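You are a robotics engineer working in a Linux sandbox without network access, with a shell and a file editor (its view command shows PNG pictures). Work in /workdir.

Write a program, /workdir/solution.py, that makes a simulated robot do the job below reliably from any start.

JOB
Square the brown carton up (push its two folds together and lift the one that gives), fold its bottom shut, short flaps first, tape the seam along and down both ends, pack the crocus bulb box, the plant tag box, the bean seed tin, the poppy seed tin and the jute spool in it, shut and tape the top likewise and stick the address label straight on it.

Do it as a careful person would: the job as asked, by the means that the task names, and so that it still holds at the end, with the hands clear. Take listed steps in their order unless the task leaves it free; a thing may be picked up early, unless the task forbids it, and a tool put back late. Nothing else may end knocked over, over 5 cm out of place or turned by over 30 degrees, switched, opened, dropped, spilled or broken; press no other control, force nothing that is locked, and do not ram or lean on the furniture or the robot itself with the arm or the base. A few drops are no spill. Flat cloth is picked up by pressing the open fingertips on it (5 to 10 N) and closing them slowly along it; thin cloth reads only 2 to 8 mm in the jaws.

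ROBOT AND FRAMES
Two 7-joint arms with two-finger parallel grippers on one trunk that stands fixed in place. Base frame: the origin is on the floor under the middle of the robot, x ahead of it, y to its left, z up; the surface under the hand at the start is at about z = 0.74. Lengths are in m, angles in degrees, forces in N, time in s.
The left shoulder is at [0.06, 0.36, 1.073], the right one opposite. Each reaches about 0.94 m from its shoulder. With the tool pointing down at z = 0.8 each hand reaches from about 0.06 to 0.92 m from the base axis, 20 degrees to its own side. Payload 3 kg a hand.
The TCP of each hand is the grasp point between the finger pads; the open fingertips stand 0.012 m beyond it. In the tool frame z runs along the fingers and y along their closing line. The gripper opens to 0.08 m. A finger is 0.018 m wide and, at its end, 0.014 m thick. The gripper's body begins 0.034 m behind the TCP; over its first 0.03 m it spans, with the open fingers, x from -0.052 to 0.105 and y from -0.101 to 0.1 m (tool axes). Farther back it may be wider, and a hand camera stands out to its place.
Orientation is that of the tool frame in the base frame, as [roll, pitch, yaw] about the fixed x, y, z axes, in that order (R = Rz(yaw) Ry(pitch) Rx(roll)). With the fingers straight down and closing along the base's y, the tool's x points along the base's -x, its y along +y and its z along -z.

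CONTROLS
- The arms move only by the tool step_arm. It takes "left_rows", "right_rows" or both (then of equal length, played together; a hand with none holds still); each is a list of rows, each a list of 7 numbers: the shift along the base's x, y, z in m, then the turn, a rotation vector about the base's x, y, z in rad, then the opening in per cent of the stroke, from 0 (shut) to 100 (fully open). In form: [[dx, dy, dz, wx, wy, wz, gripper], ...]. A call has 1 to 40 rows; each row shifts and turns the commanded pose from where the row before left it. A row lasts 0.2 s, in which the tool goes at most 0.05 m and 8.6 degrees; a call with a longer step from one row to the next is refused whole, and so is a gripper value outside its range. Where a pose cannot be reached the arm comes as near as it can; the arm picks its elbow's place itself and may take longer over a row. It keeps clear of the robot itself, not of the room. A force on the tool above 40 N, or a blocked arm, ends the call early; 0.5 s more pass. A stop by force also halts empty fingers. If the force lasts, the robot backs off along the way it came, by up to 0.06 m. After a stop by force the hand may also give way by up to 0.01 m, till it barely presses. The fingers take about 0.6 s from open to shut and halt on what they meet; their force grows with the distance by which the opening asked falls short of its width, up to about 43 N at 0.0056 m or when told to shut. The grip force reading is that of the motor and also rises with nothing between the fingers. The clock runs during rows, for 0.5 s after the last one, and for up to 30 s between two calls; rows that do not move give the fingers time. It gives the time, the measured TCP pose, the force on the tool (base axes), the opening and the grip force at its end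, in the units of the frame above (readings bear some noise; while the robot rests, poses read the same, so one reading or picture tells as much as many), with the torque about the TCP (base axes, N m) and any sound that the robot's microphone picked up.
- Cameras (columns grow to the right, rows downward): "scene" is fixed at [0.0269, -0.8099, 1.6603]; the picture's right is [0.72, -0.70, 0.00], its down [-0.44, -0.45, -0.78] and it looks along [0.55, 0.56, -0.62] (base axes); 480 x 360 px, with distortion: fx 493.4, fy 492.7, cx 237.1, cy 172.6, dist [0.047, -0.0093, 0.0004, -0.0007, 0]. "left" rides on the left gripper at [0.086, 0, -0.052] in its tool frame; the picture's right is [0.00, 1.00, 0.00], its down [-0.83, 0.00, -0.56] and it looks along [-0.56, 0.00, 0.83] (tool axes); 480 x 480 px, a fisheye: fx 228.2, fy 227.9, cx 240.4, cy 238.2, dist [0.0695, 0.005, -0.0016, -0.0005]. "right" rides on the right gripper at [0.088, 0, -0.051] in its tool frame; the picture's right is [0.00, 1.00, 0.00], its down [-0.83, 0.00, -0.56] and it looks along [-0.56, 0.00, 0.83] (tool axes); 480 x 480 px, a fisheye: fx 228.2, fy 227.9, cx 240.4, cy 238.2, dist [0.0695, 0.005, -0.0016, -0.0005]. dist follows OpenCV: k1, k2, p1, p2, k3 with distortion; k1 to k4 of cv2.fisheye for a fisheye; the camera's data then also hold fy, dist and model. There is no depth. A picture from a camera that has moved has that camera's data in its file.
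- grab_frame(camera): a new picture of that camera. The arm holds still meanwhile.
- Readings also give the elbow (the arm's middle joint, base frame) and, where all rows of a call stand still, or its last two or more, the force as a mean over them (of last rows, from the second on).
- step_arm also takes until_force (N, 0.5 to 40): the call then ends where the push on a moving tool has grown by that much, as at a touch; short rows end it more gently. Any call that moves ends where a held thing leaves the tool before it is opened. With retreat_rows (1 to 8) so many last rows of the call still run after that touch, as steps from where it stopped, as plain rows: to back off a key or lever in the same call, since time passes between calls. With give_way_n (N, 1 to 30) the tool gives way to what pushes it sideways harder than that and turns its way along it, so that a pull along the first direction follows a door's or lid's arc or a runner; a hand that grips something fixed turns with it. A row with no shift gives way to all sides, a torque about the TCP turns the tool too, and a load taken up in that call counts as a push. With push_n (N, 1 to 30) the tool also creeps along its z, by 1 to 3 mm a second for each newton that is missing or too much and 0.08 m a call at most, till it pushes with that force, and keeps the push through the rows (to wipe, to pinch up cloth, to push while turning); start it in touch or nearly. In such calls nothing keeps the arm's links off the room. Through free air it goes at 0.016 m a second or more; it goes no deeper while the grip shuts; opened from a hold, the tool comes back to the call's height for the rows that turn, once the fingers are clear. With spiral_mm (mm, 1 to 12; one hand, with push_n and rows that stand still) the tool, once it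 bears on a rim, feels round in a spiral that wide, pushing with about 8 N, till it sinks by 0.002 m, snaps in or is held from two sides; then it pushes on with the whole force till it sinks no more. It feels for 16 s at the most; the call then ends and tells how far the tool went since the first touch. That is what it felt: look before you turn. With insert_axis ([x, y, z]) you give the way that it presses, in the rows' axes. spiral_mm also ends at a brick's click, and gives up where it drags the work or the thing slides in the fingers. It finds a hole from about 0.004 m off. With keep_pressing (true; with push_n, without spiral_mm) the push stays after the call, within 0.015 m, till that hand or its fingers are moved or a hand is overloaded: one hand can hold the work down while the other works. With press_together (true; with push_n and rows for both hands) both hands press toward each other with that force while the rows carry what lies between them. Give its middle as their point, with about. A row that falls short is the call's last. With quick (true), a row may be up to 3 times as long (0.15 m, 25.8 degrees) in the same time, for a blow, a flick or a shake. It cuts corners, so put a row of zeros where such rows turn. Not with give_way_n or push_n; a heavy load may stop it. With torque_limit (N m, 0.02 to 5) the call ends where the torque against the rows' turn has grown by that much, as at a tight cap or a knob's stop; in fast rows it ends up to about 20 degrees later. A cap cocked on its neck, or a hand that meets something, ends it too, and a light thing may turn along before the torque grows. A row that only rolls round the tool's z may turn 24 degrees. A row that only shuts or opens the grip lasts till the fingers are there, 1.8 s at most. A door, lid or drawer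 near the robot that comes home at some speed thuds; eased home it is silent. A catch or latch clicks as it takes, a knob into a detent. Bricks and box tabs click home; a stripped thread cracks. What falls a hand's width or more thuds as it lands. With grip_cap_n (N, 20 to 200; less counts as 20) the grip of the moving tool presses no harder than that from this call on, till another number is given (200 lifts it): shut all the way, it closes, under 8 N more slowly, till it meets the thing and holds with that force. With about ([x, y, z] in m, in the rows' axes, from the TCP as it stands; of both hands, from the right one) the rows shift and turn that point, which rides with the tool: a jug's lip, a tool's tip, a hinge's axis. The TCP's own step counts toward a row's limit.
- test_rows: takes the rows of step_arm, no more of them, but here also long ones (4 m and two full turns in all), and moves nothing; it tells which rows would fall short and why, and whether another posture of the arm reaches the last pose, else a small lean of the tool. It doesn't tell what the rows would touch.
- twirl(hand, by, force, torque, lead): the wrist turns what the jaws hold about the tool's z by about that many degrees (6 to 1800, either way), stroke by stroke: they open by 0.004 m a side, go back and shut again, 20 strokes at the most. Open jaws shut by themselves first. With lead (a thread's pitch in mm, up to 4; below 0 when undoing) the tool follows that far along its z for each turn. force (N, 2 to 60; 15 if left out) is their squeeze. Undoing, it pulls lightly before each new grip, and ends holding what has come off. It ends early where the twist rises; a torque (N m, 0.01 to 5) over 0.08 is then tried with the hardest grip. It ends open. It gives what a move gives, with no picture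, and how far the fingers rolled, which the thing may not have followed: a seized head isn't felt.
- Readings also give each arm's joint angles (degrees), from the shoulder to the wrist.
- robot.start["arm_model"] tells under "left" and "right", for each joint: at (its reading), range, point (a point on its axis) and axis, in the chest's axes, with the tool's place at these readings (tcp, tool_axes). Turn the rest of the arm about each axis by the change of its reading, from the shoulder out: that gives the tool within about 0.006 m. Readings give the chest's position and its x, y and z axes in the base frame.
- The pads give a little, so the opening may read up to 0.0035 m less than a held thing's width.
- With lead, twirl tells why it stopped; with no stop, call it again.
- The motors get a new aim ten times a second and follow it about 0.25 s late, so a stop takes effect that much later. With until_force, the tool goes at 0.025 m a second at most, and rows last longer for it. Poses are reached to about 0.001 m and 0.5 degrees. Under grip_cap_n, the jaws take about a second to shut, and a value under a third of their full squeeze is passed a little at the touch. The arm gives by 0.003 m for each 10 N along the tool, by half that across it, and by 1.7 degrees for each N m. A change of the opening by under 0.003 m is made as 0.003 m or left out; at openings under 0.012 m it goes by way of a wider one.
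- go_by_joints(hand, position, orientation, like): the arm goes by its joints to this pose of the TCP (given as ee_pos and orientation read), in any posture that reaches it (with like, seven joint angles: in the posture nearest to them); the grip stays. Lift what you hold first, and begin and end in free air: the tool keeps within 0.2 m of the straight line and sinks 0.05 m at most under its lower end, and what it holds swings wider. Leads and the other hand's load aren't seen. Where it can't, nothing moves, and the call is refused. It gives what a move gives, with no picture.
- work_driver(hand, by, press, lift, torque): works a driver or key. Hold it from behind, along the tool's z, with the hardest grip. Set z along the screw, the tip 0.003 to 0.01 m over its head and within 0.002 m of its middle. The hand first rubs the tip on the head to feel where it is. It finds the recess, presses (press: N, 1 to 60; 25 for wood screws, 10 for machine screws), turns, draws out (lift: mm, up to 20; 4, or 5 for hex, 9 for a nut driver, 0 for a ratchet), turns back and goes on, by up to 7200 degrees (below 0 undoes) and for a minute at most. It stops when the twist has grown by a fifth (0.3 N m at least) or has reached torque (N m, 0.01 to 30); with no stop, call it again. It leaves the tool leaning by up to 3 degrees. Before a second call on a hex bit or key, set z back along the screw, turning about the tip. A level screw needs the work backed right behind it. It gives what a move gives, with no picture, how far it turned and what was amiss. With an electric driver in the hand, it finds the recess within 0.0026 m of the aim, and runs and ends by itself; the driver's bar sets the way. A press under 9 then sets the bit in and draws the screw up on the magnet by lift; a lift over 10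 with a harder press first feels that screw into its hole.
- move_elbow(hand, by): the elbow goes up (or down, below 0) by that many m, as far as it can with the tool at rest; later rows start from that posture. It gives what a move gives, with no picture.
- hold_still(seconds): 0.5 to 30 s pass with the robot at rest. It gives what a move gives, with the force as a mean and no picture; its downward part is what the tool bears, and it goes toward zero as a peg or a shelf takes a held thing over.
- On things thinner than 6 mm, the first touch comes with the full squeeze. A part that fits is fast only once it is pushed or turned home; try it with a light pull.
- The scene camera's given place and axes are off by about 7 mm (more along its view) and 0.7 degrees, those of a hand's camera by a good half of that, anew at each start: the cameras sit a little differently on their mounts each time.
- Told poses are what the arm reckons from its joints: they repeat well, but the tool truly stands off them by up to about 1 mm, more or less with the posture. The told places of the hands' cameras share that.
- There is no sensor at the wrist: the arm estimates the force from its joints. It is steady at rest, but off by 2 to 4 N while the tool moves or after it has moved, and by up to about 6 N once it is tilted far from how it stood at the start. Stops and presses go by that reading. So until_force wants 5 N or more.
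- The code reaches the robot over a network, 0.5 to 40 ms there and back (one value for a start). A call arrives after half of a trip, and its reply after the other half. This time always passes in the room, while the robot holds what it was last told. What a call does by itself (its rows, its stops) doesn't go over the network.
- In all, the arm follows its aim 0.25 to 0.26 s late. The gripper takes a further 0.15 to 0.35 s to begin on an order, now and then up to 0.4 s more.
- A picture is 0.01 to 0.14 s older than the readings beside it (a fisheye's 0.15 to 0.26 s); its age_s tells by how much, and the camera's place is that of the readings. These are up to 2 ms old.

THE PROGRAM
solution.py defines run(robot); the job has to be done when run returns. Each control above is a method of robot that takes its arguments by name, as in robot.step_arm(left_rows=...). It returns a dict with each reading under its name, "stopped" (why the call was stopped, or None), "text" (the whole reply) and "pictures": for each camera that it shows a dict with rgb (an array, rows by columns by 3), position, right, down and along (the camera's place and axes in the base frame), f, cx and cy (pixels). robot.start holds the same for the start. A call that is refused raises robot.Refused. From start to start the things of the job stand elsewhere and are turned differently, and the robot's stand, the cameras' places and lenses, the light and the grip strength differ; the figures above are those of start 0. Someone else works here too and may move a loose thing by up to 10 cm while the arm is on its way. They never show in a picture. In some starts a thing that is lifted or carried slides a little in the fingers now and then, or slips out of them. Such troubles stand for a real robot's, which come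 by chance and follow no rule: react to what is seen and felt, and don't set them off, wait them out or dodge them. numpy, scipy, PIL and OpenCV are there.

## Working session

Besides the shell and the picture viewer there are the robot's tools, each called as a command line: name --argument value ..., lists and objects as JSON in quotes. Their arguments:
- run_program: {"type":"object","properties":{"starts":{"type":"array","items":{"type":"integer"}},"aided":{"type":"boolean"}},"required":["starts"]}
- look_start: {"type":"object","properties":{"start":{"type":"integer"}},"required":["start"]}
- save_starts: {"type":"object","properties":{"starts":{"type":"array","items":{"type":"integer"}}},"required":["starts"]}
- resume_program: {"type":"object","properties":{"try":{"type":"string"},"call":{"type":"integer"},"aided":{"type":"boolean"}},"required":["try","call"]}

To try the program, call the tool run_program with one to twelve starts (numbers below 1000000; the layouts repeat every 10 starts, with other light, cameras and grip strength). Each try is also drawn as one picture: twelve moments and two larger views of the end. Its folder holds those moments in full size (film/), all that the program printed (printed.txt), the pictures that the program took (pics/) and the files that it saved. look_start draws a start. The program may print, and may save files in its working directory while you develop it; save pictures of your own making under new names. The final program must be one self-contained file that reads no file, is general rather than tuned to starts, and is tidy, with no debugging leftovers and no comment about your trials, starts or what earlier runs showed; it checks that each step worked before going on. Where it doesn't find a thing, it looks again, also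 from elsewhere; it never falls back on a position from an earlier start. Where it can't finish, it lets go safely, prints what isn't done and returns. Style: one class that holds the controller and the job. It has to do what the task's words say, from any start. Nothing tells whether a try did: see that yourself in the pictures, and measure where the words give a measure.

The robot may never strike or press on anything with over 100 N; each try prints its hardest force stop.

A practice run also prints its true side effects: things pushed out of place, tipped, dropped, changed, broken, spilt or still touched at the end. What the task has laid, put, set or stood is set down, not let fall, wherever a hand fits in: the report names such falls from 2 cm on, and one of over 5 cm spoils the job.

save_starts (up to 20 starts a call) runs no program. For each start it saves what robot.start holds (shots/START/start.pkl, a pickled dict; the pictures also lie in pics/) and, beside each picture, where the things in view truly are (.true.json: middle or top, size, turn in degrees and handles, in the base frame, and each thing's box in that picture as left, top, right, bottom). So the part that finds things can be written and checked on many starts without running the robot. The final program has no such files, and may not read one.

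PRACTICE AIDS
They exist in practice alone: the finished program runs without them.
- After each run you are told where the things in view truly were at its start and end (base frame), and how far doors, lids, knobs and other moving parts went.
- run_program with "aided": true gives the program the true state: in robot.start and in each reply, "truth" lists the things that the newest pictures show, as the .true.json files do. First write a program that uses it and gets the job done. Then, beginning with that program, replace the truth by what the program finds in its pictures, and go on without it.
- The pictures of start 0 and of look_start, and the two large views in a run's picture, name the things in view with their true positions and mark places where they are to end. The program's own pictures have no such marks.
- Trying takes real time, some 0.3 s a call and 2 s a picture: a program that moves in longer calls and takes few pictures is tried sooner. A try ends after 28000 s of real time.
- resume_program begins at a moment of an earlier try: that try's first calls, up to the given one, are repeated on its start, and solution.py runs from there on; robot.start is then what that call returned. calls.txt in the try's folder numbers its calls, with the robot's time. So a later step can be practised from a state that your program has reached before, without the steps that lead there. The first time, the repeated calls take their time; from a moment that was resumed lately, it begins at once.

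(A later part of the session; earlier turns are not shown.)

```bash
cd /workdir; wc -l src/*.py
```

```text
  287 src/a_head.py
  415 src/b_vision.py
  162 src/c_motion.py
   86 src/d_see.py
  730 src/e_job.py
 1680 total
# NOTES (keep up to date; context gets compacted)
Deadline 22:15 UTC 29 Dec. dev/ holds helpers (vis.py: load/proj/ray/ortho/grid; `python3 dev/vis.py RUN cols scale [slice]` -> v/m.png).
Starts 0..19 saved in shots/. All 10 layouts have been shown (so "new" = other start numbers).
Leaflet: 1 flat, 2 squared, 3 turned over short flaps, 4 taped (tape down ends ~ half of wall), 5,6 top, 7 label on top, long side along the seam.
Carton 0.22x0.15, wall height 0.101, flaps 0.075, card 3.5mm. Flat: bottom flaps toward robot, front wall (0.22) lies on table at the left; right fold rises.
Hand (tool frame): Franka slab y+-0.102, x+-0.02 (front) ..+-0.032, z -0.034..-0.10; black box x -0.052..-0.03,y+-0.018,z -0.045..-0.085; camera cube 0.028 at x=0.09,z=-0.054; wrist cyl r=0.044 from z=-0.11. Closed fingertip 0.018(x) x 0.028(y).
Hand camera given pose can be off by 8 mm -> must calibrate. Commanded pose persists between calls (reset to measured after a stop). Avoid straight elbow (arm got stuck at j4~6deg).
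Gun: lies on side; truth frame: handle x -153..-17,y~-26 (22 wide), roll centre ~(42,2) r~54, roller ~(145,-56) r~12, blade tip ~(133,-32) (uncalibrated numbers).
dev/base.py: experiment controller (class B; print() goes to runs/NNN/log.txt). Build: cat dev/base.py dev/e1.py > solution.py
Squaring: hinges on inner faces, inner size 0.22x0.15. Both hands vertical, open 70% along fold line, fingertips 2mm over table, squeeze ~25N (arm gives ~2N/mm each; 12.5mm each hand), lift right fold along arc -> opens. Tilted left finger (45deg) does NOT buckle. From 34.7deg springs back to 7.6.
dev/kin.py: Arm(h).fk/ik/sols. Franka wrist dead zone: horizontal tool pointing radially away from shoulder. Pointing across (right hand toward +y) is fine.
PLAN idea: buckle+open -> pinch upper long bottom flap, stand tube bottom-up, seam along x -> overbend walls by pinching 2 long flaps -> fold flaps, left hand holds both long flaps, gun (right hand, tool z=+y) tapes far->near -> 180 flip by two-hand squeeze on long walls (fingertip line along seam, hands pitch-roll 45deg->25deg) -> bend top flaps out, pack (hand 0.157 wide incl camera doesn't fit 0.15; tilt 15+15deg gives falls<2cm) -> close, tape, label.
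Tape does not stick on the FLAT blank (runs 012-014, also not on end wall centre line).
NO time creep seen (run 018; run 017 was propped by finger). Wall springback lying: max 34.7->7.6, 79.6->25.5, 109->46.8. Forces 1-3 N after buckle. Opening to 79 w left tilt 26 works (015), to 109 by lifting left side (016, end state call 38).
```

```bash
cd /workdir; cat src/a_head.py
```

```text
"""Square up, tape, pack and label a carton with two arms.

Lengths are in metres and angles in degrees. A pose is (position, rotation, opening in per cent);
a stop is a dict from hand to pose. The carton's seam points away from the robot while it is
worked on, so its short flaps are called near and far, and its long flaps left and right.
"""
import contextlib
import itertools
import re
from collections import Counter
from types import SimpleNamespace

import cv2
import numpy as np
from scipy.ndimage import binary_erosion, binary_fill_holes
from scipy.optimize import least_squares
from scipy.spatial.transform import Rotation

LEFT, RIGHT = "left", "right"
SIDE = {LEFT: 1, RIGHT: -1}
AHEAD, ACROSS, UP = np.eye(3)
DOWN = np.diag([-1.0, 1.0, -1.0])
CUBE = np.array(list(itertools.product((-0.5, 0.5), repeat=3)))

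# The robot.
SHOULDER = {LEFT: np.array([0.06, 0.36, 1.073]), RIGHT: np.array([0.06, -0.36, 1.073])}
WRIST_BACK, WRIST_ASIDE, ARM_REACH = 0.207, 0.088, 0.712
LOOKOUTS = [((0.62, 0.06), (0.62, -0.34)), ((0.76, 0.2), (0.76, -0.25)),
            ((0.6, -0.12), (0.72, -0.55)), ((0.7, 0.38), (0.66, 0.0))]       # for left and right hand
PLAIN_POSTURE = {LEFT: [10, 10, 4, 105, 0, 70, 14], RIGHT: [-12, 10, 2, 105, 0, 70, -10]}
TIP, HALF_FINGER, STROKE = 0.012, 0.009, 0.08
BODY = 0.034                                    # from the grasp point back to the gripper's body
HAND_BOXES = [((-0.021, -0.1, -0.05), (0.021, 0.1, -BODY)),
              ((-0.03, -0.102, -0.10), (0.03, 0.102, -0.055)),
              ((-0.052, -0.018, -0.085), (-0.03, 0.018, -0.045)),
              ((0.074, -0.016, -0.07), (0.106, 0.016, -0.038)),
              ((-0.055, -0.055, -0.26), (0.055, 0.055, -0.11))]

# The things.
TABLE = 0.74
LONG, WIDE, WALL, FLAP, CARD = 0.22, 0.15, 0.101, 0.075, 0.0035
HALF_TUBE = WALL / 2 + FLAP
FLAPS = ("right", "far", "left", "near")
FOLDING_YAW, TAPING_YAW = -39.0, -16.0          # headings at which the arms keep clear of each other
LANE = 0.2                                      # kept free of goods to either side of the carton
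LYING, UPRIGHT, ON_END = "lying", "upright", "on end"
GOODS = {"crocus bulb box": (0.070, 0.050, 0.040), "plant tag box": (0.085, 0.036, 0.024),
         "bean seed tin": (0.050, 0.050, 0.032), "poppy seed tin": (0.044, 0.044, 0.028),
         "jute spool": (0.044, 0.044, 0.040)}
LABEL_LONG, LABEL_WIDE, LABEL_HEIGHT = 0.114, 0.076, 0.075
GUN_GRIP_HEIGHT, ROLLER_RADIUS = 0.031, 0.011
ROLLER = np.array([-0.175, -0.0325, 0.002])     # the gun's roller, in the frame of the hand on it


def sind(angle):
    return np.sin(np.radians(angle))


def cosd(angle):
    return np.cos(np.radians(angle))


def unit(vector):
    return np.asarray(vector, float) / np.linalg.norm(vector)


def wrap(angle, period=360):
    return (angle + period / 2) % period - period / 2


def steps(first, last, size):
    """Even steps of at most that size from first (left out) to last."""
    return np.linspace(first, last, int(np.ceil(abs(last - first) / size + 1e-9)) + 1)[1:]


def about(axis, angle):
    return Rotation.from_rotvec(np.asarray(axis) * np.radians(angle)).as_matrix()


def altered(thing, **changes):
    return SimpleNamespace(**{**vars(thing), **changes})


def axes(thing):
    """The thing's place on the table, its heading, and the direction to the left of that."""
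    along = np.array([cosd(thing.yaw), sind(thing.yaw), 0.0])
    return np.array([thing.x, thing.y, TABLE]), along, np.cross(UP, along)


def moved(thing, ahead, aside=0.0):
    foot, along, left = axes(thing)
    x, y, _ = foot + along * ahead + left * aside
    return altered(thing, x=x, y=y)


def apart(first, second):
    return np.hypot(first.x - second.x, first.y - second.y)


def blend(first, last, share):
    """The first thing, moved and bent that share of the way to the last."""
    keys = [key for key in ("x", "y", "yaw", "shear", *FLAPS) if key in vars(first)]
    return altered(first, **{key: (1 - share) * getattr(first, key) + share * getattr(last, key)
                             for key in keys})


def pointing(fingers, camera):
    """The rotation of a hand whose fingers point one way and whose camera stands out another."""
    z = unit(fingers)
    x = unit(camera - z * (camera @ z))
    return np.column_stack([x, np.cross(z, x), z])


def leaning(toward, lean, camera):
    """The rotation of a hand that points down and leans toward a level direction."""
    return pointing(-UP * cosd(lean) - toward * sind(lean), camera)


def tips_at(point, turn, opening):
    return point - TIP * turn[:, 2], turn, opening


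def tips_on(point, normal, turn, opening):
    """The pose in which an edge of the fingertips touches a face at that point."""
    return tips_at(point + normal * HALF_FINGER * abs(turn[:, 0] @ normal), turn, opening)


def shifted(stop, by=0.0, opening=None):
    return {hand: (place + by, turn, jaw if opening is None else opening)
            for hand, (place, turn, jaw) in stop.items()}


def drawn_back(stop, by):
    return {hand: (place - turn[:, 2] * by, turn, jaw) for hand, (place, turn, jaw) in stop.items()}


def lean_and_spin(hand, turn):
    """Splits a rotation into a lean from the vertical and a spin within the wrist's range."""
    axis = np.cross(-UP, turn[:, 2])
    lean = axis / max(np.linalg.norm(axis), 1e-9) * np.arccos(np.clip(-turn[2, 2], -1, 1))
    rest = Rotation.from_rotvec(-lean).as_matrix() @ turn @ DOWN
    middle = -50 * SIDE[hand]
    return lean, middle + wrap(np.degrees(np.arctan2(rest[1, 0], rest[0, 0])) - middle)


def wrist(hand, place, turn):
    back = place - WRIST_BACK * turn[:, 2]
    inward = SHOULDER[hand] - back
    return back + WRIST_ASIDE * unit(inward - turn[:, 2] * (inward @ turn[:, 2]))


def in_reach(hand, place, turn):
    return (np.linalg.norm(wrist(hand, place, turn) - SHOULDER[hand]) < ARM_REACH
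            and -60 <= lean_and_spin(hand, turn)[1] * -SIDE[hand] <= 200)


def block(middle, *edges):
    """The corners of a block with these three edges."""
    return middle + CUBE @ np.array(edges)


def drum(middle, axis, radius):
    """Points on the rims of a cylinder; the axis is as long as the cylinder."""
    first = unit(np.cross(axis, axis[[1, 2, 0]] * (1, 2, 3) + 1e-3))
    angles = np.arange(0, 360, 20)[:, None]
    rim = radius * (first * cosd(angles) + np.cross(unit(axis), first) * sind(angles))
    return middle + np.vstack([rim + axis / 2, rim - axis / 2])


def filled(low, high, spacing=0.012):
    """A grid of points that fills a box."""
    lines = [np.linspace(a, b, int((b - a) / spacing) + 2) for a, b in zip(low, high)]
    return np.stack(np.meshgrid(*lines), -1).reshape(-1, 3)


def hinges(carton):
    """For each flap, in the tube's own frame: the middle of its wall, its outward normal, and
    the way along the wall."""
    slant = np.array([cosd(carton.shear), sind(carton.shear), 0.0])
    walls = {"left": (slant * WIDE / 2, ACROSS, AHEAD * LONG),
             "far": (AHEAD * LONG / 2, np.cross(slant, UP), slant * WIDE)}
    walls["right"], walls["near"] = ((-middle, -out, way) for middle, out, way in walls.values())
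    return {name: (middle + out * CARD / 2, out, way) for name, (middle, out, way) in walls.items()}


def hinge_height(name):
    return WALL / 2 - (CARD if name in ("near", "far") else 0.0)


def flap_axes(out, angle, up=UP):
    """The way along a flap from its hinge, and its outer normal; 0 is upright and 90 is shut."""
    return up * cosd(angle) - out * sind(angle), out * cosd(angle) + up * sind(angle)


def carton_middle(carton):
    """The middle of the walls of an upright carton."""
    return axes(carton)[0] + UP * ((WALL + CARD) / 2 if carton.taped else HALF_TUBE)


def carton_top(carton):
    return carton_middle(carton) + UP * (WALL + CARD) / 2


def flap_hinge(carton, name):
    """The middle of an upper flap's hinge on an upright carton, and its wall's outward normal."""
    middle, out, _ = hinges(carton)[name]
    turn = about(UP, carton.yaw)
    return carton_middle(carton) + turn @ middle + UP * hinge_height(name), turn @ out


def carton_parts(carton):
    """The corners of the twelve panels."""
    panels = []
    for name, (middle, out, way) in hinges(carton).items():
        panels.append(block(middle, way, UP * WALL, out * CARD))
        for up, angle in ((UP, getattr(carton, name)), (-UP, 90 * carton.taped)):
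            along, normal = flap_axes(out, angle, up)
            panels.append(block(middle + up * hinge_height(name) + along * (FLAP + 0.001) / 2,
                                way - unit(way) * 2 * CARD, along * (FLAP + 0.001), normal * CARD))
    tipped = {UPRIGHT: np.eye(3), LYING: about(AHEAD, 90), ON_END: about(ACROSS, -90)}
    panels = np.array(panels) @ (about(UP, carton.yaw) @ tipped[carton.stance]).T
    return list(panels + axes(carton)[0] - UP * panels[::3 if carton.stance != UPRIGHT else 1, :, 2].min())


def good_parts(good):
    foot, along, left = axes(good)
    edges = np.array([along, left, UP]) * np.array(good.size)[:, None]
    middle = foot + edges[2] / 2
    if good.axis is None:
        return [block(middle, *edges)]
    return [drum(middle, edges[good.axis], good.size[1] / 2)]


def gun_parts(gun):
    """Handle, tape roll and roller arm of the tape gun, whose place is that of the grip on it."""
    foot, along, left = axes(gun)
    middle, left = foot + UP * (GUN_GRIP_HEIGHT - 0.002), -left if gun.flipped else left
    return [block(middle - along * 0.056, along * 0.13, left * 0.022, UP * 0.024),
            drum(middle + along * 0.068 + left * 0.027, UP * 0.051, 0.053),
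            block(middle + along * 0.155 - left * 0.015, along * 0.07, left * 0.06, UP * 0.056)]


def feeder_parts(label):
    foot, along, left = axes(label)
    return [block(foot + along * 0.03 + UP * 0.037, along * 0.108, left * 0.12, UP * 0.074),
            block(foot + UP * LABEL_HEIGHT, along * LABEL_LONG, left * LABEL_WIDE, UP * 0.001)]


def relief(parts, margin):
    """A function that counts the points lying under the top of a part or within a margin of it."""
    cell, corner = 0.004, np.array([0.2, -1.0])
    heights = np.full((300, 450), TABLE - 0.0001, np.float32)
    for part in sorted(parts, key=lambda part: part[:, 2].max()):
        outline = np.round((part[:, 1::-1] - corner[::-1]) / cell).astype(np.int32)
        cv2.fillConvexPoly(heights, cv2.convexHull(outline), float(part[:, 2].max() + 0.004))
    size = 2 * round(margin / cell) + 1
    heights = cv2.dilate(heights, cv2.getStructuringElement(cv2.MORPH_ELLIPSE, (size, size)))

    def hits(points):
        index = np.round((points[:, :2] - corner) / cell).astype(int)
        index = np.clip(index, 0, np.array(heights.shape) - 1)
        return int(np.sum(points[:, 2] < heights[index[:, 0], index[:, 1]]))
    return hits


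HAND_POINTS = np.vstack([filled(*box) for box in HAND_BOXES])
BOWL = np.vstack([drum(-UP * 0.058 * cosd(angle), UP * 1e-4, 0.058 * sind(angle))[:18:2]
                  for angle in (10, 35, 60, 90)])


def hand_points(pose):
    place, turn, opening = pose
    gap = opening / 200 * STROKE
    finger = np.vstack([filled((-HALF_FINGER, gap, -0.012), (HALF_FINGER, gap + 0.014, TIP), 0.008),
                        filled((-HALF_FINGER, gap, -BODY), (HALF_FINGER, gap + 0.034, -0.016))])
    return place + np.vstack([HAND_POINTS, finger, finger * (1, -1, 1)]) @ turn.T


def forearm_points(hand, pose):
    """Points under the wrist and the forearm, which bulges to one side."""
    end = wrist(hand, *pose[:2])
    back = unit(SHOULDER[hand] + UP * 0.1 - end)
    aside = unit(np.cross(pose[1][:, 2], back))
    return np.vstack([end + back * far + aside * wide + BOWL
                      for far in (0, 0.05, 0.1, 0.15, 0.2) for wide in (0, 0.035, 0.07)])
```

```bash
cd /workdir; cat src/b_vision.py
```

```text
# What the cameras see. A view is a hand camera's place, turn, lens and colours, the colours being
# scaled so that the table is white. A frame is a view redrawn as by a pinhole aimed at one thing.

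# Hue, its leeway, and the least chroma.
HUES = {"card": (52, 21, 0.15), "jute spool": (52, 21, 0.16), "crocus bulb box": (-72, 35, 0.2),
        "plant tag box": (85, 14, 0.22), "bean seed tin": (155, 25, 0.22),
        "poppy seed tin": (-5, 25, 0.22), "roll": (52, 24, 0.37), "tape": (56, 22, 0.47)}
GRAIN = 0.0015                                  # about what a pixel covers on the table


def ramp(value, low, high):
    return np.clip((value - low) / (high - low), 0, 1)


def likeness(colours, kind):
    """How much each of these colours is like that kind of thing, from 0 to 1."""
    red, green, blue = np.moveaxis(np.log(colours + 0.035), -1, 0)
    if kind == "gun":
        return np.maximum(likeness(colours, "roll"), likeness(colours, "bean seed tin"))
    if kind == "black":
        return ramp(green, -0.9, -1.4) * ramp(red - blue, 0.15, 0.05)
    if kind == "white":
        return ramp(green, -0.7, -0.3) * ramp(red - blue, 0.3, 0.15)
    if kind == "floor":
        return ramp(red - blue, -0.06, -0.14)
    hue, leeway, chroma = HUES[kind]
    off = abs(wrap(np.degrees(np.arctan2(green - blue, red - green)) - hue))
    return ramp(off / leeway, 1.3, 0.7) * ramp(np.hypot(red - green, green - blue) / chroma, 0.7, 1.3)


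def view_of(hand, picture):
    turn = Rotation.from_matrix(np.column_stack([picture[key] for key in ("right", "down", "along")]))
    return SimpleNamespace(hand=hand, place=np.array(picture["position"]), turn=turn.as_matrix(),
                           focal=(picture["f"], picture["fy"]), centre=(picture["cx"], picture["cy"]),
                           dist=picture["dist"], colours=cv2.GaussianBlur(np.float32(picture["rgb"]), (0, 0), 0.6))


def balanced(view):
    """The view with its colours scaled so that the bare table is white."""
    points = patch(np.array([0.73, -0.12, TABLE]), AHEAD * 0.3, ACROSS * 1.1, 0.006)
    colours, seen = colours_at(view, points)
    colours, nearness = colours[seen], np.linalg.norm(points[seen] - view.place, axis=1) ** -3
    picks = colours[np.searchsorted(np.cumsum(nearness), np.linspace(0, 0.999, 999) * nearness.sum())]
    for share in (94, 50):
        white = np.median(picks[picks[:, 2] >= np.percentile(picks[:, 2], share)], 0)
        picks = picks[np.ptp(np.log((picks + 1) / white), axis=1) < 0.22]
    return altered(view, colours=view.colours / white)


def mounted(view, mount):
    """The view with its camera shifted and turned a little in its own axes."""
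    return altered(view, place=view.place + view.turn @ mount[:3],
                   turn=view.turn @ Rotation.from_rotvec(mount[3:]).as_matrix())


def colours_at(view, points):
    """The colours at a grid of points, and where they are seen, clear of the hand's own fingers."""
    local = (points - view.place) @ view.turn
    radius = np.hypot(local[..., 0], local[..., 1]) + 1e-9
    angle = np.arctan2(radius, local[..., 2])
    bent = angle * np.polyval([*view.dist[::-1], 1], angle ** 2) / radius
    across, down = (local[..., axis] * bent * view.focal[axis] for axis in (0, 1))
    seen = ((np.hypot(across, down) < 245) & (np.maximum(abs(across), -down) < 234) & (down < 125)
            & ((down < 40) | (abs(across) < 62)))
    return cv2.remap(view.colours, np.float32(across + view.centre[0]),
                     np.float32(down + view.centre[1]), cv2.INTER_LINEAR), seen


def share_at(views, points, kind):
    """The mean likeness at a grid of points, over the views that see each."""
    total = count = 0
    for view in views:
        colours, seen = colours_at(view, points)
        total, count = total + likeness(colours, kind) * seen, count + seen
    return total / np.maximum(count, 1)


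def patch(middle, first, second, spacing=0.003):
    """A grid of points over the parallelogram with these two sides."""
    a, b = (np.linspace(-0.5, 0.5, int(np.linalg.norm(side) / spacing) + 2) for side in (first, second))
    return middle + a[:, None, None] * first + b[None, :, None] * second


def framed(view, parts, slack, kind, hidden=()):
    """The frame of these parts with some room round them, blind to the hidden parts."""
    corners = np.vstack(parts)
    toward = (corners.min(0) + corners.max(0)) / 2 - view.place
    turn = pointing(toward, view.turn[:, 0])
    local = (corners - view.place) @ turn
    spread = abs(local[:, :2] / np.maximum(local[:, 2:], 0.02)).max() + slack / np.linalg.norm(toward)
    focal = min(240, 750 * np.linalg.norm(toward))
    half = int(focal * min(spread, 1.5)) + 12
    rays = patch(turn[:, 2] * focal, 2 * half * turn[:, 1], 2 * half * turn[:, 0], 1.0001)
    colours, seen = colours_at(view, view.place + rays)
    like = np.float32(likeness(colours, kind))
    like = np.maximum(like, binary_erosion(binary_fill_holes(like > 0.5), iterations=2))
    shaded = ramp(colours[..., 2], 0.2, 0.12) * (kind != "black")
    if kind != "black":
        colours = colours - 0.9 * colours.mean(2, keepdims=True)        # shadows don't move such edges
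    frame = SimpleNamespace(view=view, turn=turn, focal=focal, half=half, step=half // 70 + 1,
                            colours=colours, like=like)
    hidden = [part for part in hidden if min((part - view.place) @ turn[:, 2]) > 0.02]
    frame.seen = seen & (silhouette(frame, hidden) == 0) if hidden else seen
    frame.votes = (np.maximum(2 * like - 1, shaded - 1) * frame.seen)[::frame.step, ::frame.step]
    return frame


def pixels(frame, points):
    local = (points - frame.view.place) @ frame.turn
    return frame.focal * local[:, :2] / np.maximum(local[:, 2:], 0.02) + frame.half


def silhouette(frame, parts, step=1):
    mask = np.zeros(frame.like[::step, ::step].shape, np.uint8)
    spots = np.int32(np.round(pixels(frame, np.vstack(parts)) * 16 / step))
    for part in np.split(spots, np.cumsum([len(part) for part in parts])[:-1]):
        cv2.fillConvexPoly(mask, cv2.convexHull(part), 1, shift=4)
    return mask


def overlap(frames, parts):
    """Pixels of the right colour that the parts cover, less those of the wrong one."""
    return sum(frame.step ** 2 * frame.votes[silhouette(frame, parts, frame.step) > 0].sum()
               for frame in frames)


def outline(frame, parts):
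    """Spots along the silhouette, their outward normals, and the two corners that each is between."""
    corners, mask = pixels(frame, np.vstack(parts)), binary_fill_holes(silhouette(frame, parts))
    starts = np.cumsum([0] + [len(part) for part in parts])
    hulls = [first + cv2.convexHull(np.float32(corners[first:last]), returnPoints=False).ravel()
             for first, last in zip(starts, starts[1:])]
    ends = np.vstack([np.column_stack([hull, np.roll(hull, -1)]) for hull in hulls])
    counts = np.int32(np.minimum(np.linalg.norm(corners[ends[:, 1]] - corners[ends[:, 0]], axis=1), 999) / 3 + 0.6)
    shares = np.concatenate([(np.arange(count) + 0.5) / max(count, 1) for count in counts])[:, None]
    ends = np.repeat(ends, counts, 0)
    ways = corners[ends[:, 1]] - corners[ends[:, 0]]
    spots = corners[ends[:, 0]] + shares * ways
    normals = ways[:, ::-1] * (1, -1) / np.linalg.norm(ways, axis=1, keepdims=True)
    beyond = np.int32(np.round(spots + 1.6 * normals))
    keep = np.all((beyond > 0) & (beyond < len(mask)), 1)
    keep[keep] = ~mask[beyond[keep, 1], beyond[keep, 0]]
    return spots[keep], normals[keep], ends[keep]


def edges_near(frame, parts, reach):
    """Where the thing's colour ends near the parts' outline: rays in the camera's axes, the corners
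    that each should pass between, and the number of spots that were in sight."""
    spots, normals, ends = outline(frame, parts)
    offsets = np.arange(-reach - 4, reach + 5)
    lines = np.float32(spots[:, None] + offsets[:, None] * normals[:, None])
    if not len(lines):
        return np.zeros((0, 3)), ends, 0
    like, colours, seen = (cv2.remap(np.float32(image), lines, None, cv2.INTER_LINEAR)
                           for image in (frame.like, frame.colours, frame.seen))
    falls = cv2.filter2D(like, -1, np.array([[1, 1, 1, 0, -1, -1, -1]]) / 3)[:, 4:-4]
    best = np.argmax(falls - 0.2 * abs(offsets[4:-4]) / reach, 1)
    rows = np.arange(len(best))[:, None]
    around = colours[rows, best[:, None] + np.arange(9)]
    inner, outer = around[:, :2].mean(1, keepdims=True), around[:, -2:].mean(1, keepdims=True)
    inside = np.sum((around - outer) * (inner - outer), 2) / (np.sum((inner - outer) ** 2, 2) + 1e-6)
    spots = spots + normals * (best - reach - 2.5 + np.clip(inside[:, 2:-2], 0, 1).sum(1))[:, None]
    in_sight = seen.min(1) > 0.99
    found = in_sight & (falls.max(1) > 0.4)
    rays = np.column_stack([spots - frame.half, np.full(len(spots), frame.focal)])[found]
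    rays *= frame.focal / np.linalg.norm(rays, axis=1, keepdims=True)
    return rays @ frame.turn.T @ frame.view.turn, ends[found], in_sight.sum()


def misses(view, corners, rays, ends):
    """By how many pixels the rays pass the edges between those corners."""
    local = (corners - view.place) @ view.turn
    normals = np.cross(local[ends[:, 0]], local[ends[:, 1]])
    return np.sum(normals * rays, 1) / np.linalg.norm(normals, axis=1)


def nudged(thing, by):
    """The thing with its figures changed by so many degrees, or grains along its own axes."""
    thing = moved(thing, by.get("x", 0) * GRAIN, by.get("y", 0) * GRAIN)
    return altered(thing, **{key: getattr(thing, key) + by[key] for key in by if key not in ("x", "y")})


def figures(thing):
    """The figures of a thing that its outline tells."""
    keys, stance = ["x", "y", "yaw"], getattr(thing, "stance", None)
    if stance == UPRIGHT:
        return keys + ["shear"] + [name for name in FLAPS if getattr(thing, name) < 75]
    return keys + ["shear"] * (stance == LYING and thing.shear > 10)


def rough_fit(frames, model, guess, strides):
    """Steps a thing's figures till its model covers the most of its colour."""
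    keys = figures(guess)

    def merit(thing):
        return overlap(frames, model(thing)) - sum(
            8 * abs(getattr(thing, key) - getattr(guess, key)) for key in keys if key in FLAPS)

    best, most = guess, merit(guess)
    for stride in strides:
        for _ in range(8):
            before = best
            for key, sign in itertools.product(keys, (1, -1)):
                trial = nudged(best, {key: sign * stride})
                if (value := merit(trial)) > most:
                    best, most = trial, value
            if best is before:
                break
    return altered(best, cover=most)


def fine_fit(frames, model, thing):
    """Lays the model's outline on the edges seen. Its match is the share that lies on one."""
    keys = figures(thing)
    for reach in (8, 4, 3):
        edges = [edges_near(frame, model(thing), reach) for frame in frames]

        def errors(by):
            corners = np.vstack(model(nudged(thing, dict(zip(keys, by)))))
            return np.concatenate([misses(frame.view, corners, rays, ends)
                                   for frame, (rays, ends, _) in zip(frames, edges)] + [0.3 * by])

        fit = least_squares(errors, np.zeros(len(keys)), loss="cauchy", f_scale=reach / 4,
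                            diff_step=1e-3, max_nfev=8)
        thing = nudged(thing, dict(zip(keys, fit.x)))
    hits = np.sum(abs(fit.fun[:-len(keys)]) < 1.5)
    return altered(thing, match=hits / max(20, sum(count for _, _, count in edges)))


def fitted(views, kind, model, guesses, slack, hidden=()):
    """The best fit of a model to the views, starting from the likeliest of these guesses."""
    frames = [framed(view, [part for guess in guesses for part in model(guess)], slack, kind, hidden)
              for view in views]
    strides = [stride for stride in (24, 12, 6, 3) if stride * GRAIN <= slack]
    guesses = sorted(guesses, key=lambda guess: -overlap(frames, model(guess)))[:5]
    rough = sorted((rough_fit(frames, model, guess, strides) for guess in guesses),
                   key=lambda thing: -thing.cover)
    return best_of(fine_fit(frames, model, thing) for thing in rough[:3])


def best_of(things, least=-1.0):
    """The thing that matches best, or None if none matches that well."""
    return max((thing for thing in things if thing.match > least), key=lambda thing: thing.match, default=None)


def blobs(views, kind, height, size, but=()):
    """Places on the table where that colour shows at that height, away from the parts named."""
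    points = patch(np.array([0.75, -0.14, TABLE + height]), AHEAD * 0.5, ACROSS * 1.2, 0.004)
    score = cv2.blur(share_at(views, points, kind), (round(size / 0.004),) * 2)
    for part in but:
        hull = cv2.convexHull(np.int32((part[:, 1::-1] - points[0, 0, 1::-1]) / 0.004))
        cv2.fillConvexPoly(score, hull, 0)
    while score.max() > 0.25:
        place = points[np.unravel_index(score.argmax(), score.shape)]
        yield SimpleNamespace(x=place[0], y=place[1], yaw=0.0)
        score[np.linalg.norm(points - place, axis=2) < size + 0.025] = 0


def find_blank(views):
    shape = dict(shear=2.0, stance=LYING, taped=False, **dict.fromkeys(FLAPS, 0.0))
    return best_of((fitted(views, "card", carton_parts,
                           [altered(spot, yaw=yaw, **shape) for yaw in (-90.0, -120.0, -60.0)], 0.06)
                    for spot in blobs(views, "card", 0.005, 0.22)), 0.3)


def carton_variants(carton):
    """The shapes that a step may leave the carton in if it doesn't go as planned."""
    unfolded = dict.fromkeys(FLAPS, 0.0)
    if carton.stance == LYING:
        changes = [dict(shear=shear) for shear in (2.0, 25.0, 56.0)] + [dict(stance=UPRIGHT, shear=56.0)]
    elif carton.stance == ON_END:
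        changes = [dict(stance=UPRIGHT)]
    else:
        changes = [dict(left=long, right=long, near=short, far=short)
                   for long in (-70.0, -35.0, 0.0, 50.0) for short in (0.0, 88.0) if long <= short]
        changes += [dict.fromkeys(FLAPS, 90.0)] + [dict(unfolded, stance=ON_END, taped=True)] * (carton.left > 80)
    return [carton] + [altered(carton, **change) for change in changes]


def find_carton(views, guess, doubted=False):
    found = [fitted(views, "card", carton_parts, [guess], 0.03)]
    if doubted or found[0].match < 0.65:
        shifts = list(itertools.product(np.arange(-0.12, 0.13, 0.04), repeat=2))
        for variant in carton_variants(guess):
            guesses = [altered(moved(variant, *shift), yaw=variant.yaw + turn)
                       for shift in shifts for turn in (-25, 0, 25)]
            other = fitted(views, "card", carton_parts, guesses, 0.03)
            found.append(altered(other, match=other.match - 0.05))
    return best_of(found, 0.52)


def find_good(views, name, hidden, last=None):
    """A good as and where it was last seen, or else anywhere and any way up."""
    masked = hidden if name == "jute spool" else ()
    if last and (found := best_of([fitted(views, name, good_parts, [last], 0.012, masked)], 0.5)):
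        return found
    long, wide, high = GOODS[name]
    if name.endswith("box"):
        postures = [((long, high, wide), None), ((wide, high, long), None)]
    else:
        postures = [((high, long, wide), 0)] * name.endswith("tin")
    found = []
    for spot in blobs(views, name, 0.7 * high, 0.025, hidden):
        for size, axis in [(GOODS[name], None if name.endswith("box") else 2), *postures]:
            guesses = [altered(spot, name=name, size=size, axis=axis, yaw=yaw)
                       for yaw in np.arange(0.0, 1 if axis == 2 else 180, 30)]
            good = fitted(views, name, good_parts, guesses, 0.02, masked)
            found.append(altered(good, match=good.match - 0.08 * (size != GOODS[name])))
    return best_of(found, 0.56)


def find_packed(views, name, carton):
    """A good that shows inside the open carton, with the spot that it is nearest to."""
    foot, along, left = axes(carton)
    floor = patch(foot + UP * 0.03, along * (LONG - 0.02), left * (WIDE - 0.02))
    score = cv2.blur(np.max([share_at([view], floor, name) for view in views], 0), (7, 7))
    if score.max() < 0.4:
        return None
    offset = floor[np.unravel_index(score.argmax(), score.shape)] - foot
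    spots = {"near": -along * 0.7, "far": along * 0.7, "left": left, "right": -left}
    return SimpleNamespace(name=name, size=GOODS[name], axis=None if name.endswith("box") else 2,
                           spot=max(spots, key=lambda spot: spots[spot] @ offset))


def find_gun(views, hidden, last=None):
    def coloured(gun):
        return gun_parts(gun)[:2]

    if last and (found := best_of([fitted(views, "gun", coloured, [last], 0.02)], 0.6)):
        return found
    return best_of((fitted(views, "gun", coloured,
                           [moved(altered(roll, yaw=float(yaw), flipped=side < 0), -0.068, -0.027 * side)
                            for yaw in range(-180, 180, 12) for side in (1, -1)], 0.02)
                    for roll in blobs(views, "gun", 0.045, 0.09, hidden)), 0.5)


def find_feeder(views, last=None):
    def body(label):
        return feeder_parts(label)[:1]

    if last and (found := best_of([fitted(views, "black", body, [last], 0.0)], 0.6)):
        return found
    return best_of((fitted(views, "black", body,
                           [moved(altered(spot, yaw=yaw), -0.03) for yaw in (-30.0, 0.0, 30.0)], 0.03)
                    for spot in blobs(views, "black", 0.04, 0.11)), 0.5)


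def find_label(views, last):
    """The label, if it still lies on its feeder."""
    label = find_feeder(views, last)
    if label:
        foot, along, left = axes(label)
        middle = foot + along * 0.02 + UP * LABEL_HEIGHT
        if share_at(views, patch(middle, along * 0.06, left * 0.06), "white").mean() > 0.4:
            return label
    return None


def label_on_carton(views, carton):
    """Whether the whole label lies on the carton's top, and its angle to the seam."""
    _, along, left = axes(carton)
    top = patch(carton_top(carton), left * (WIDE - 0.01), along * (LONG - 0.01), 0.001)
    white = cv2.morphologyEx(np.uint8(share_at(views, top, "white") > 0.5), cv2.MORPH_OPEN, np.ones((3, 3)))
    if white.sum() < 2000:
        return False, 0.0
    _, sides, angle = cv2.minAreaRect(cv2.findNonZero(white))
    whole = np.allclose(sorted(sides), (LABEL_WIDE * 1000, LABEL_LONG * 1000), atol=10)
    return whole, wrap(angle + 90 * (sides[0] < sides[1]), 180)


def tape_shares(view, carton, way):
    """How much of the seam's one half, and of the wall at that end, is under tape."""
    _, along, left = axes(carton)
    top, out = carton_top(carton), along * way
    return [share_at([view], patch(middle, side, left * 0.014), "tape").mean()
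            for middle, side in ((top + out * 0.06, along * 0.09),
                                 (top + out * (LONG / 2 + CARD) - UP * 0.02, UP * 0.024))]


def handle_mask(view):
    """Where the held gun's handle shows in the hand's own camera."""
    return likeness(view.colours[40:300:2, 100:380:2], "bean seed tin") > 0.5


def alike(first, second):
    return np.sum(first & second) / max(np.sum(first | second), 1)


def find_table_edge(views):
    floor = share_at(views, patch(np.array([0.55, -0.14, TABLE]), AHEAD * 0.3, ACROSS, 0.004), "floor")
    return 0.4 + 0.3 * float(np.median(floor.mean(0)))


def calibration(views, blank):
    """How each camera sits off its told place, from the flat carton's outline in several views."""
    by = np.zeros(15)

    def state(by):
        mounts = dict(zip(SIDE, by[3:].reshape(2, 6) * np.repeat([0.004, 0.007], 3)))
        return mounts, altered(blank, x=blank.x + by[0] / 100, y=blank.y + by[1] / 100, yaw=blank.yaw + by[2])

    for reach in (12, 6, 3):
        mounts, parts = state(by)[0], carton_parts(state(by)[1])
        edges = [edges_near(framed(mounted(view, mounts[view.hand]), parts, 0.02, "card"), parts, reach)
                 for view in views]

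        def errors(by):
            mounts, corners = state(by)[0], np.vstack(carton_parts(state(by)[1]))
            return np.concatenate([np.arcsinh(misses(mounted(view, mounts[view.hand]), corners, rays, ends))
                                   for view, (rays, ends, _) in zip(views, edges)] + [5 * by[3:]])

        by = least_squares(errors, by, max_nfev=12).x
    return state(by)
```

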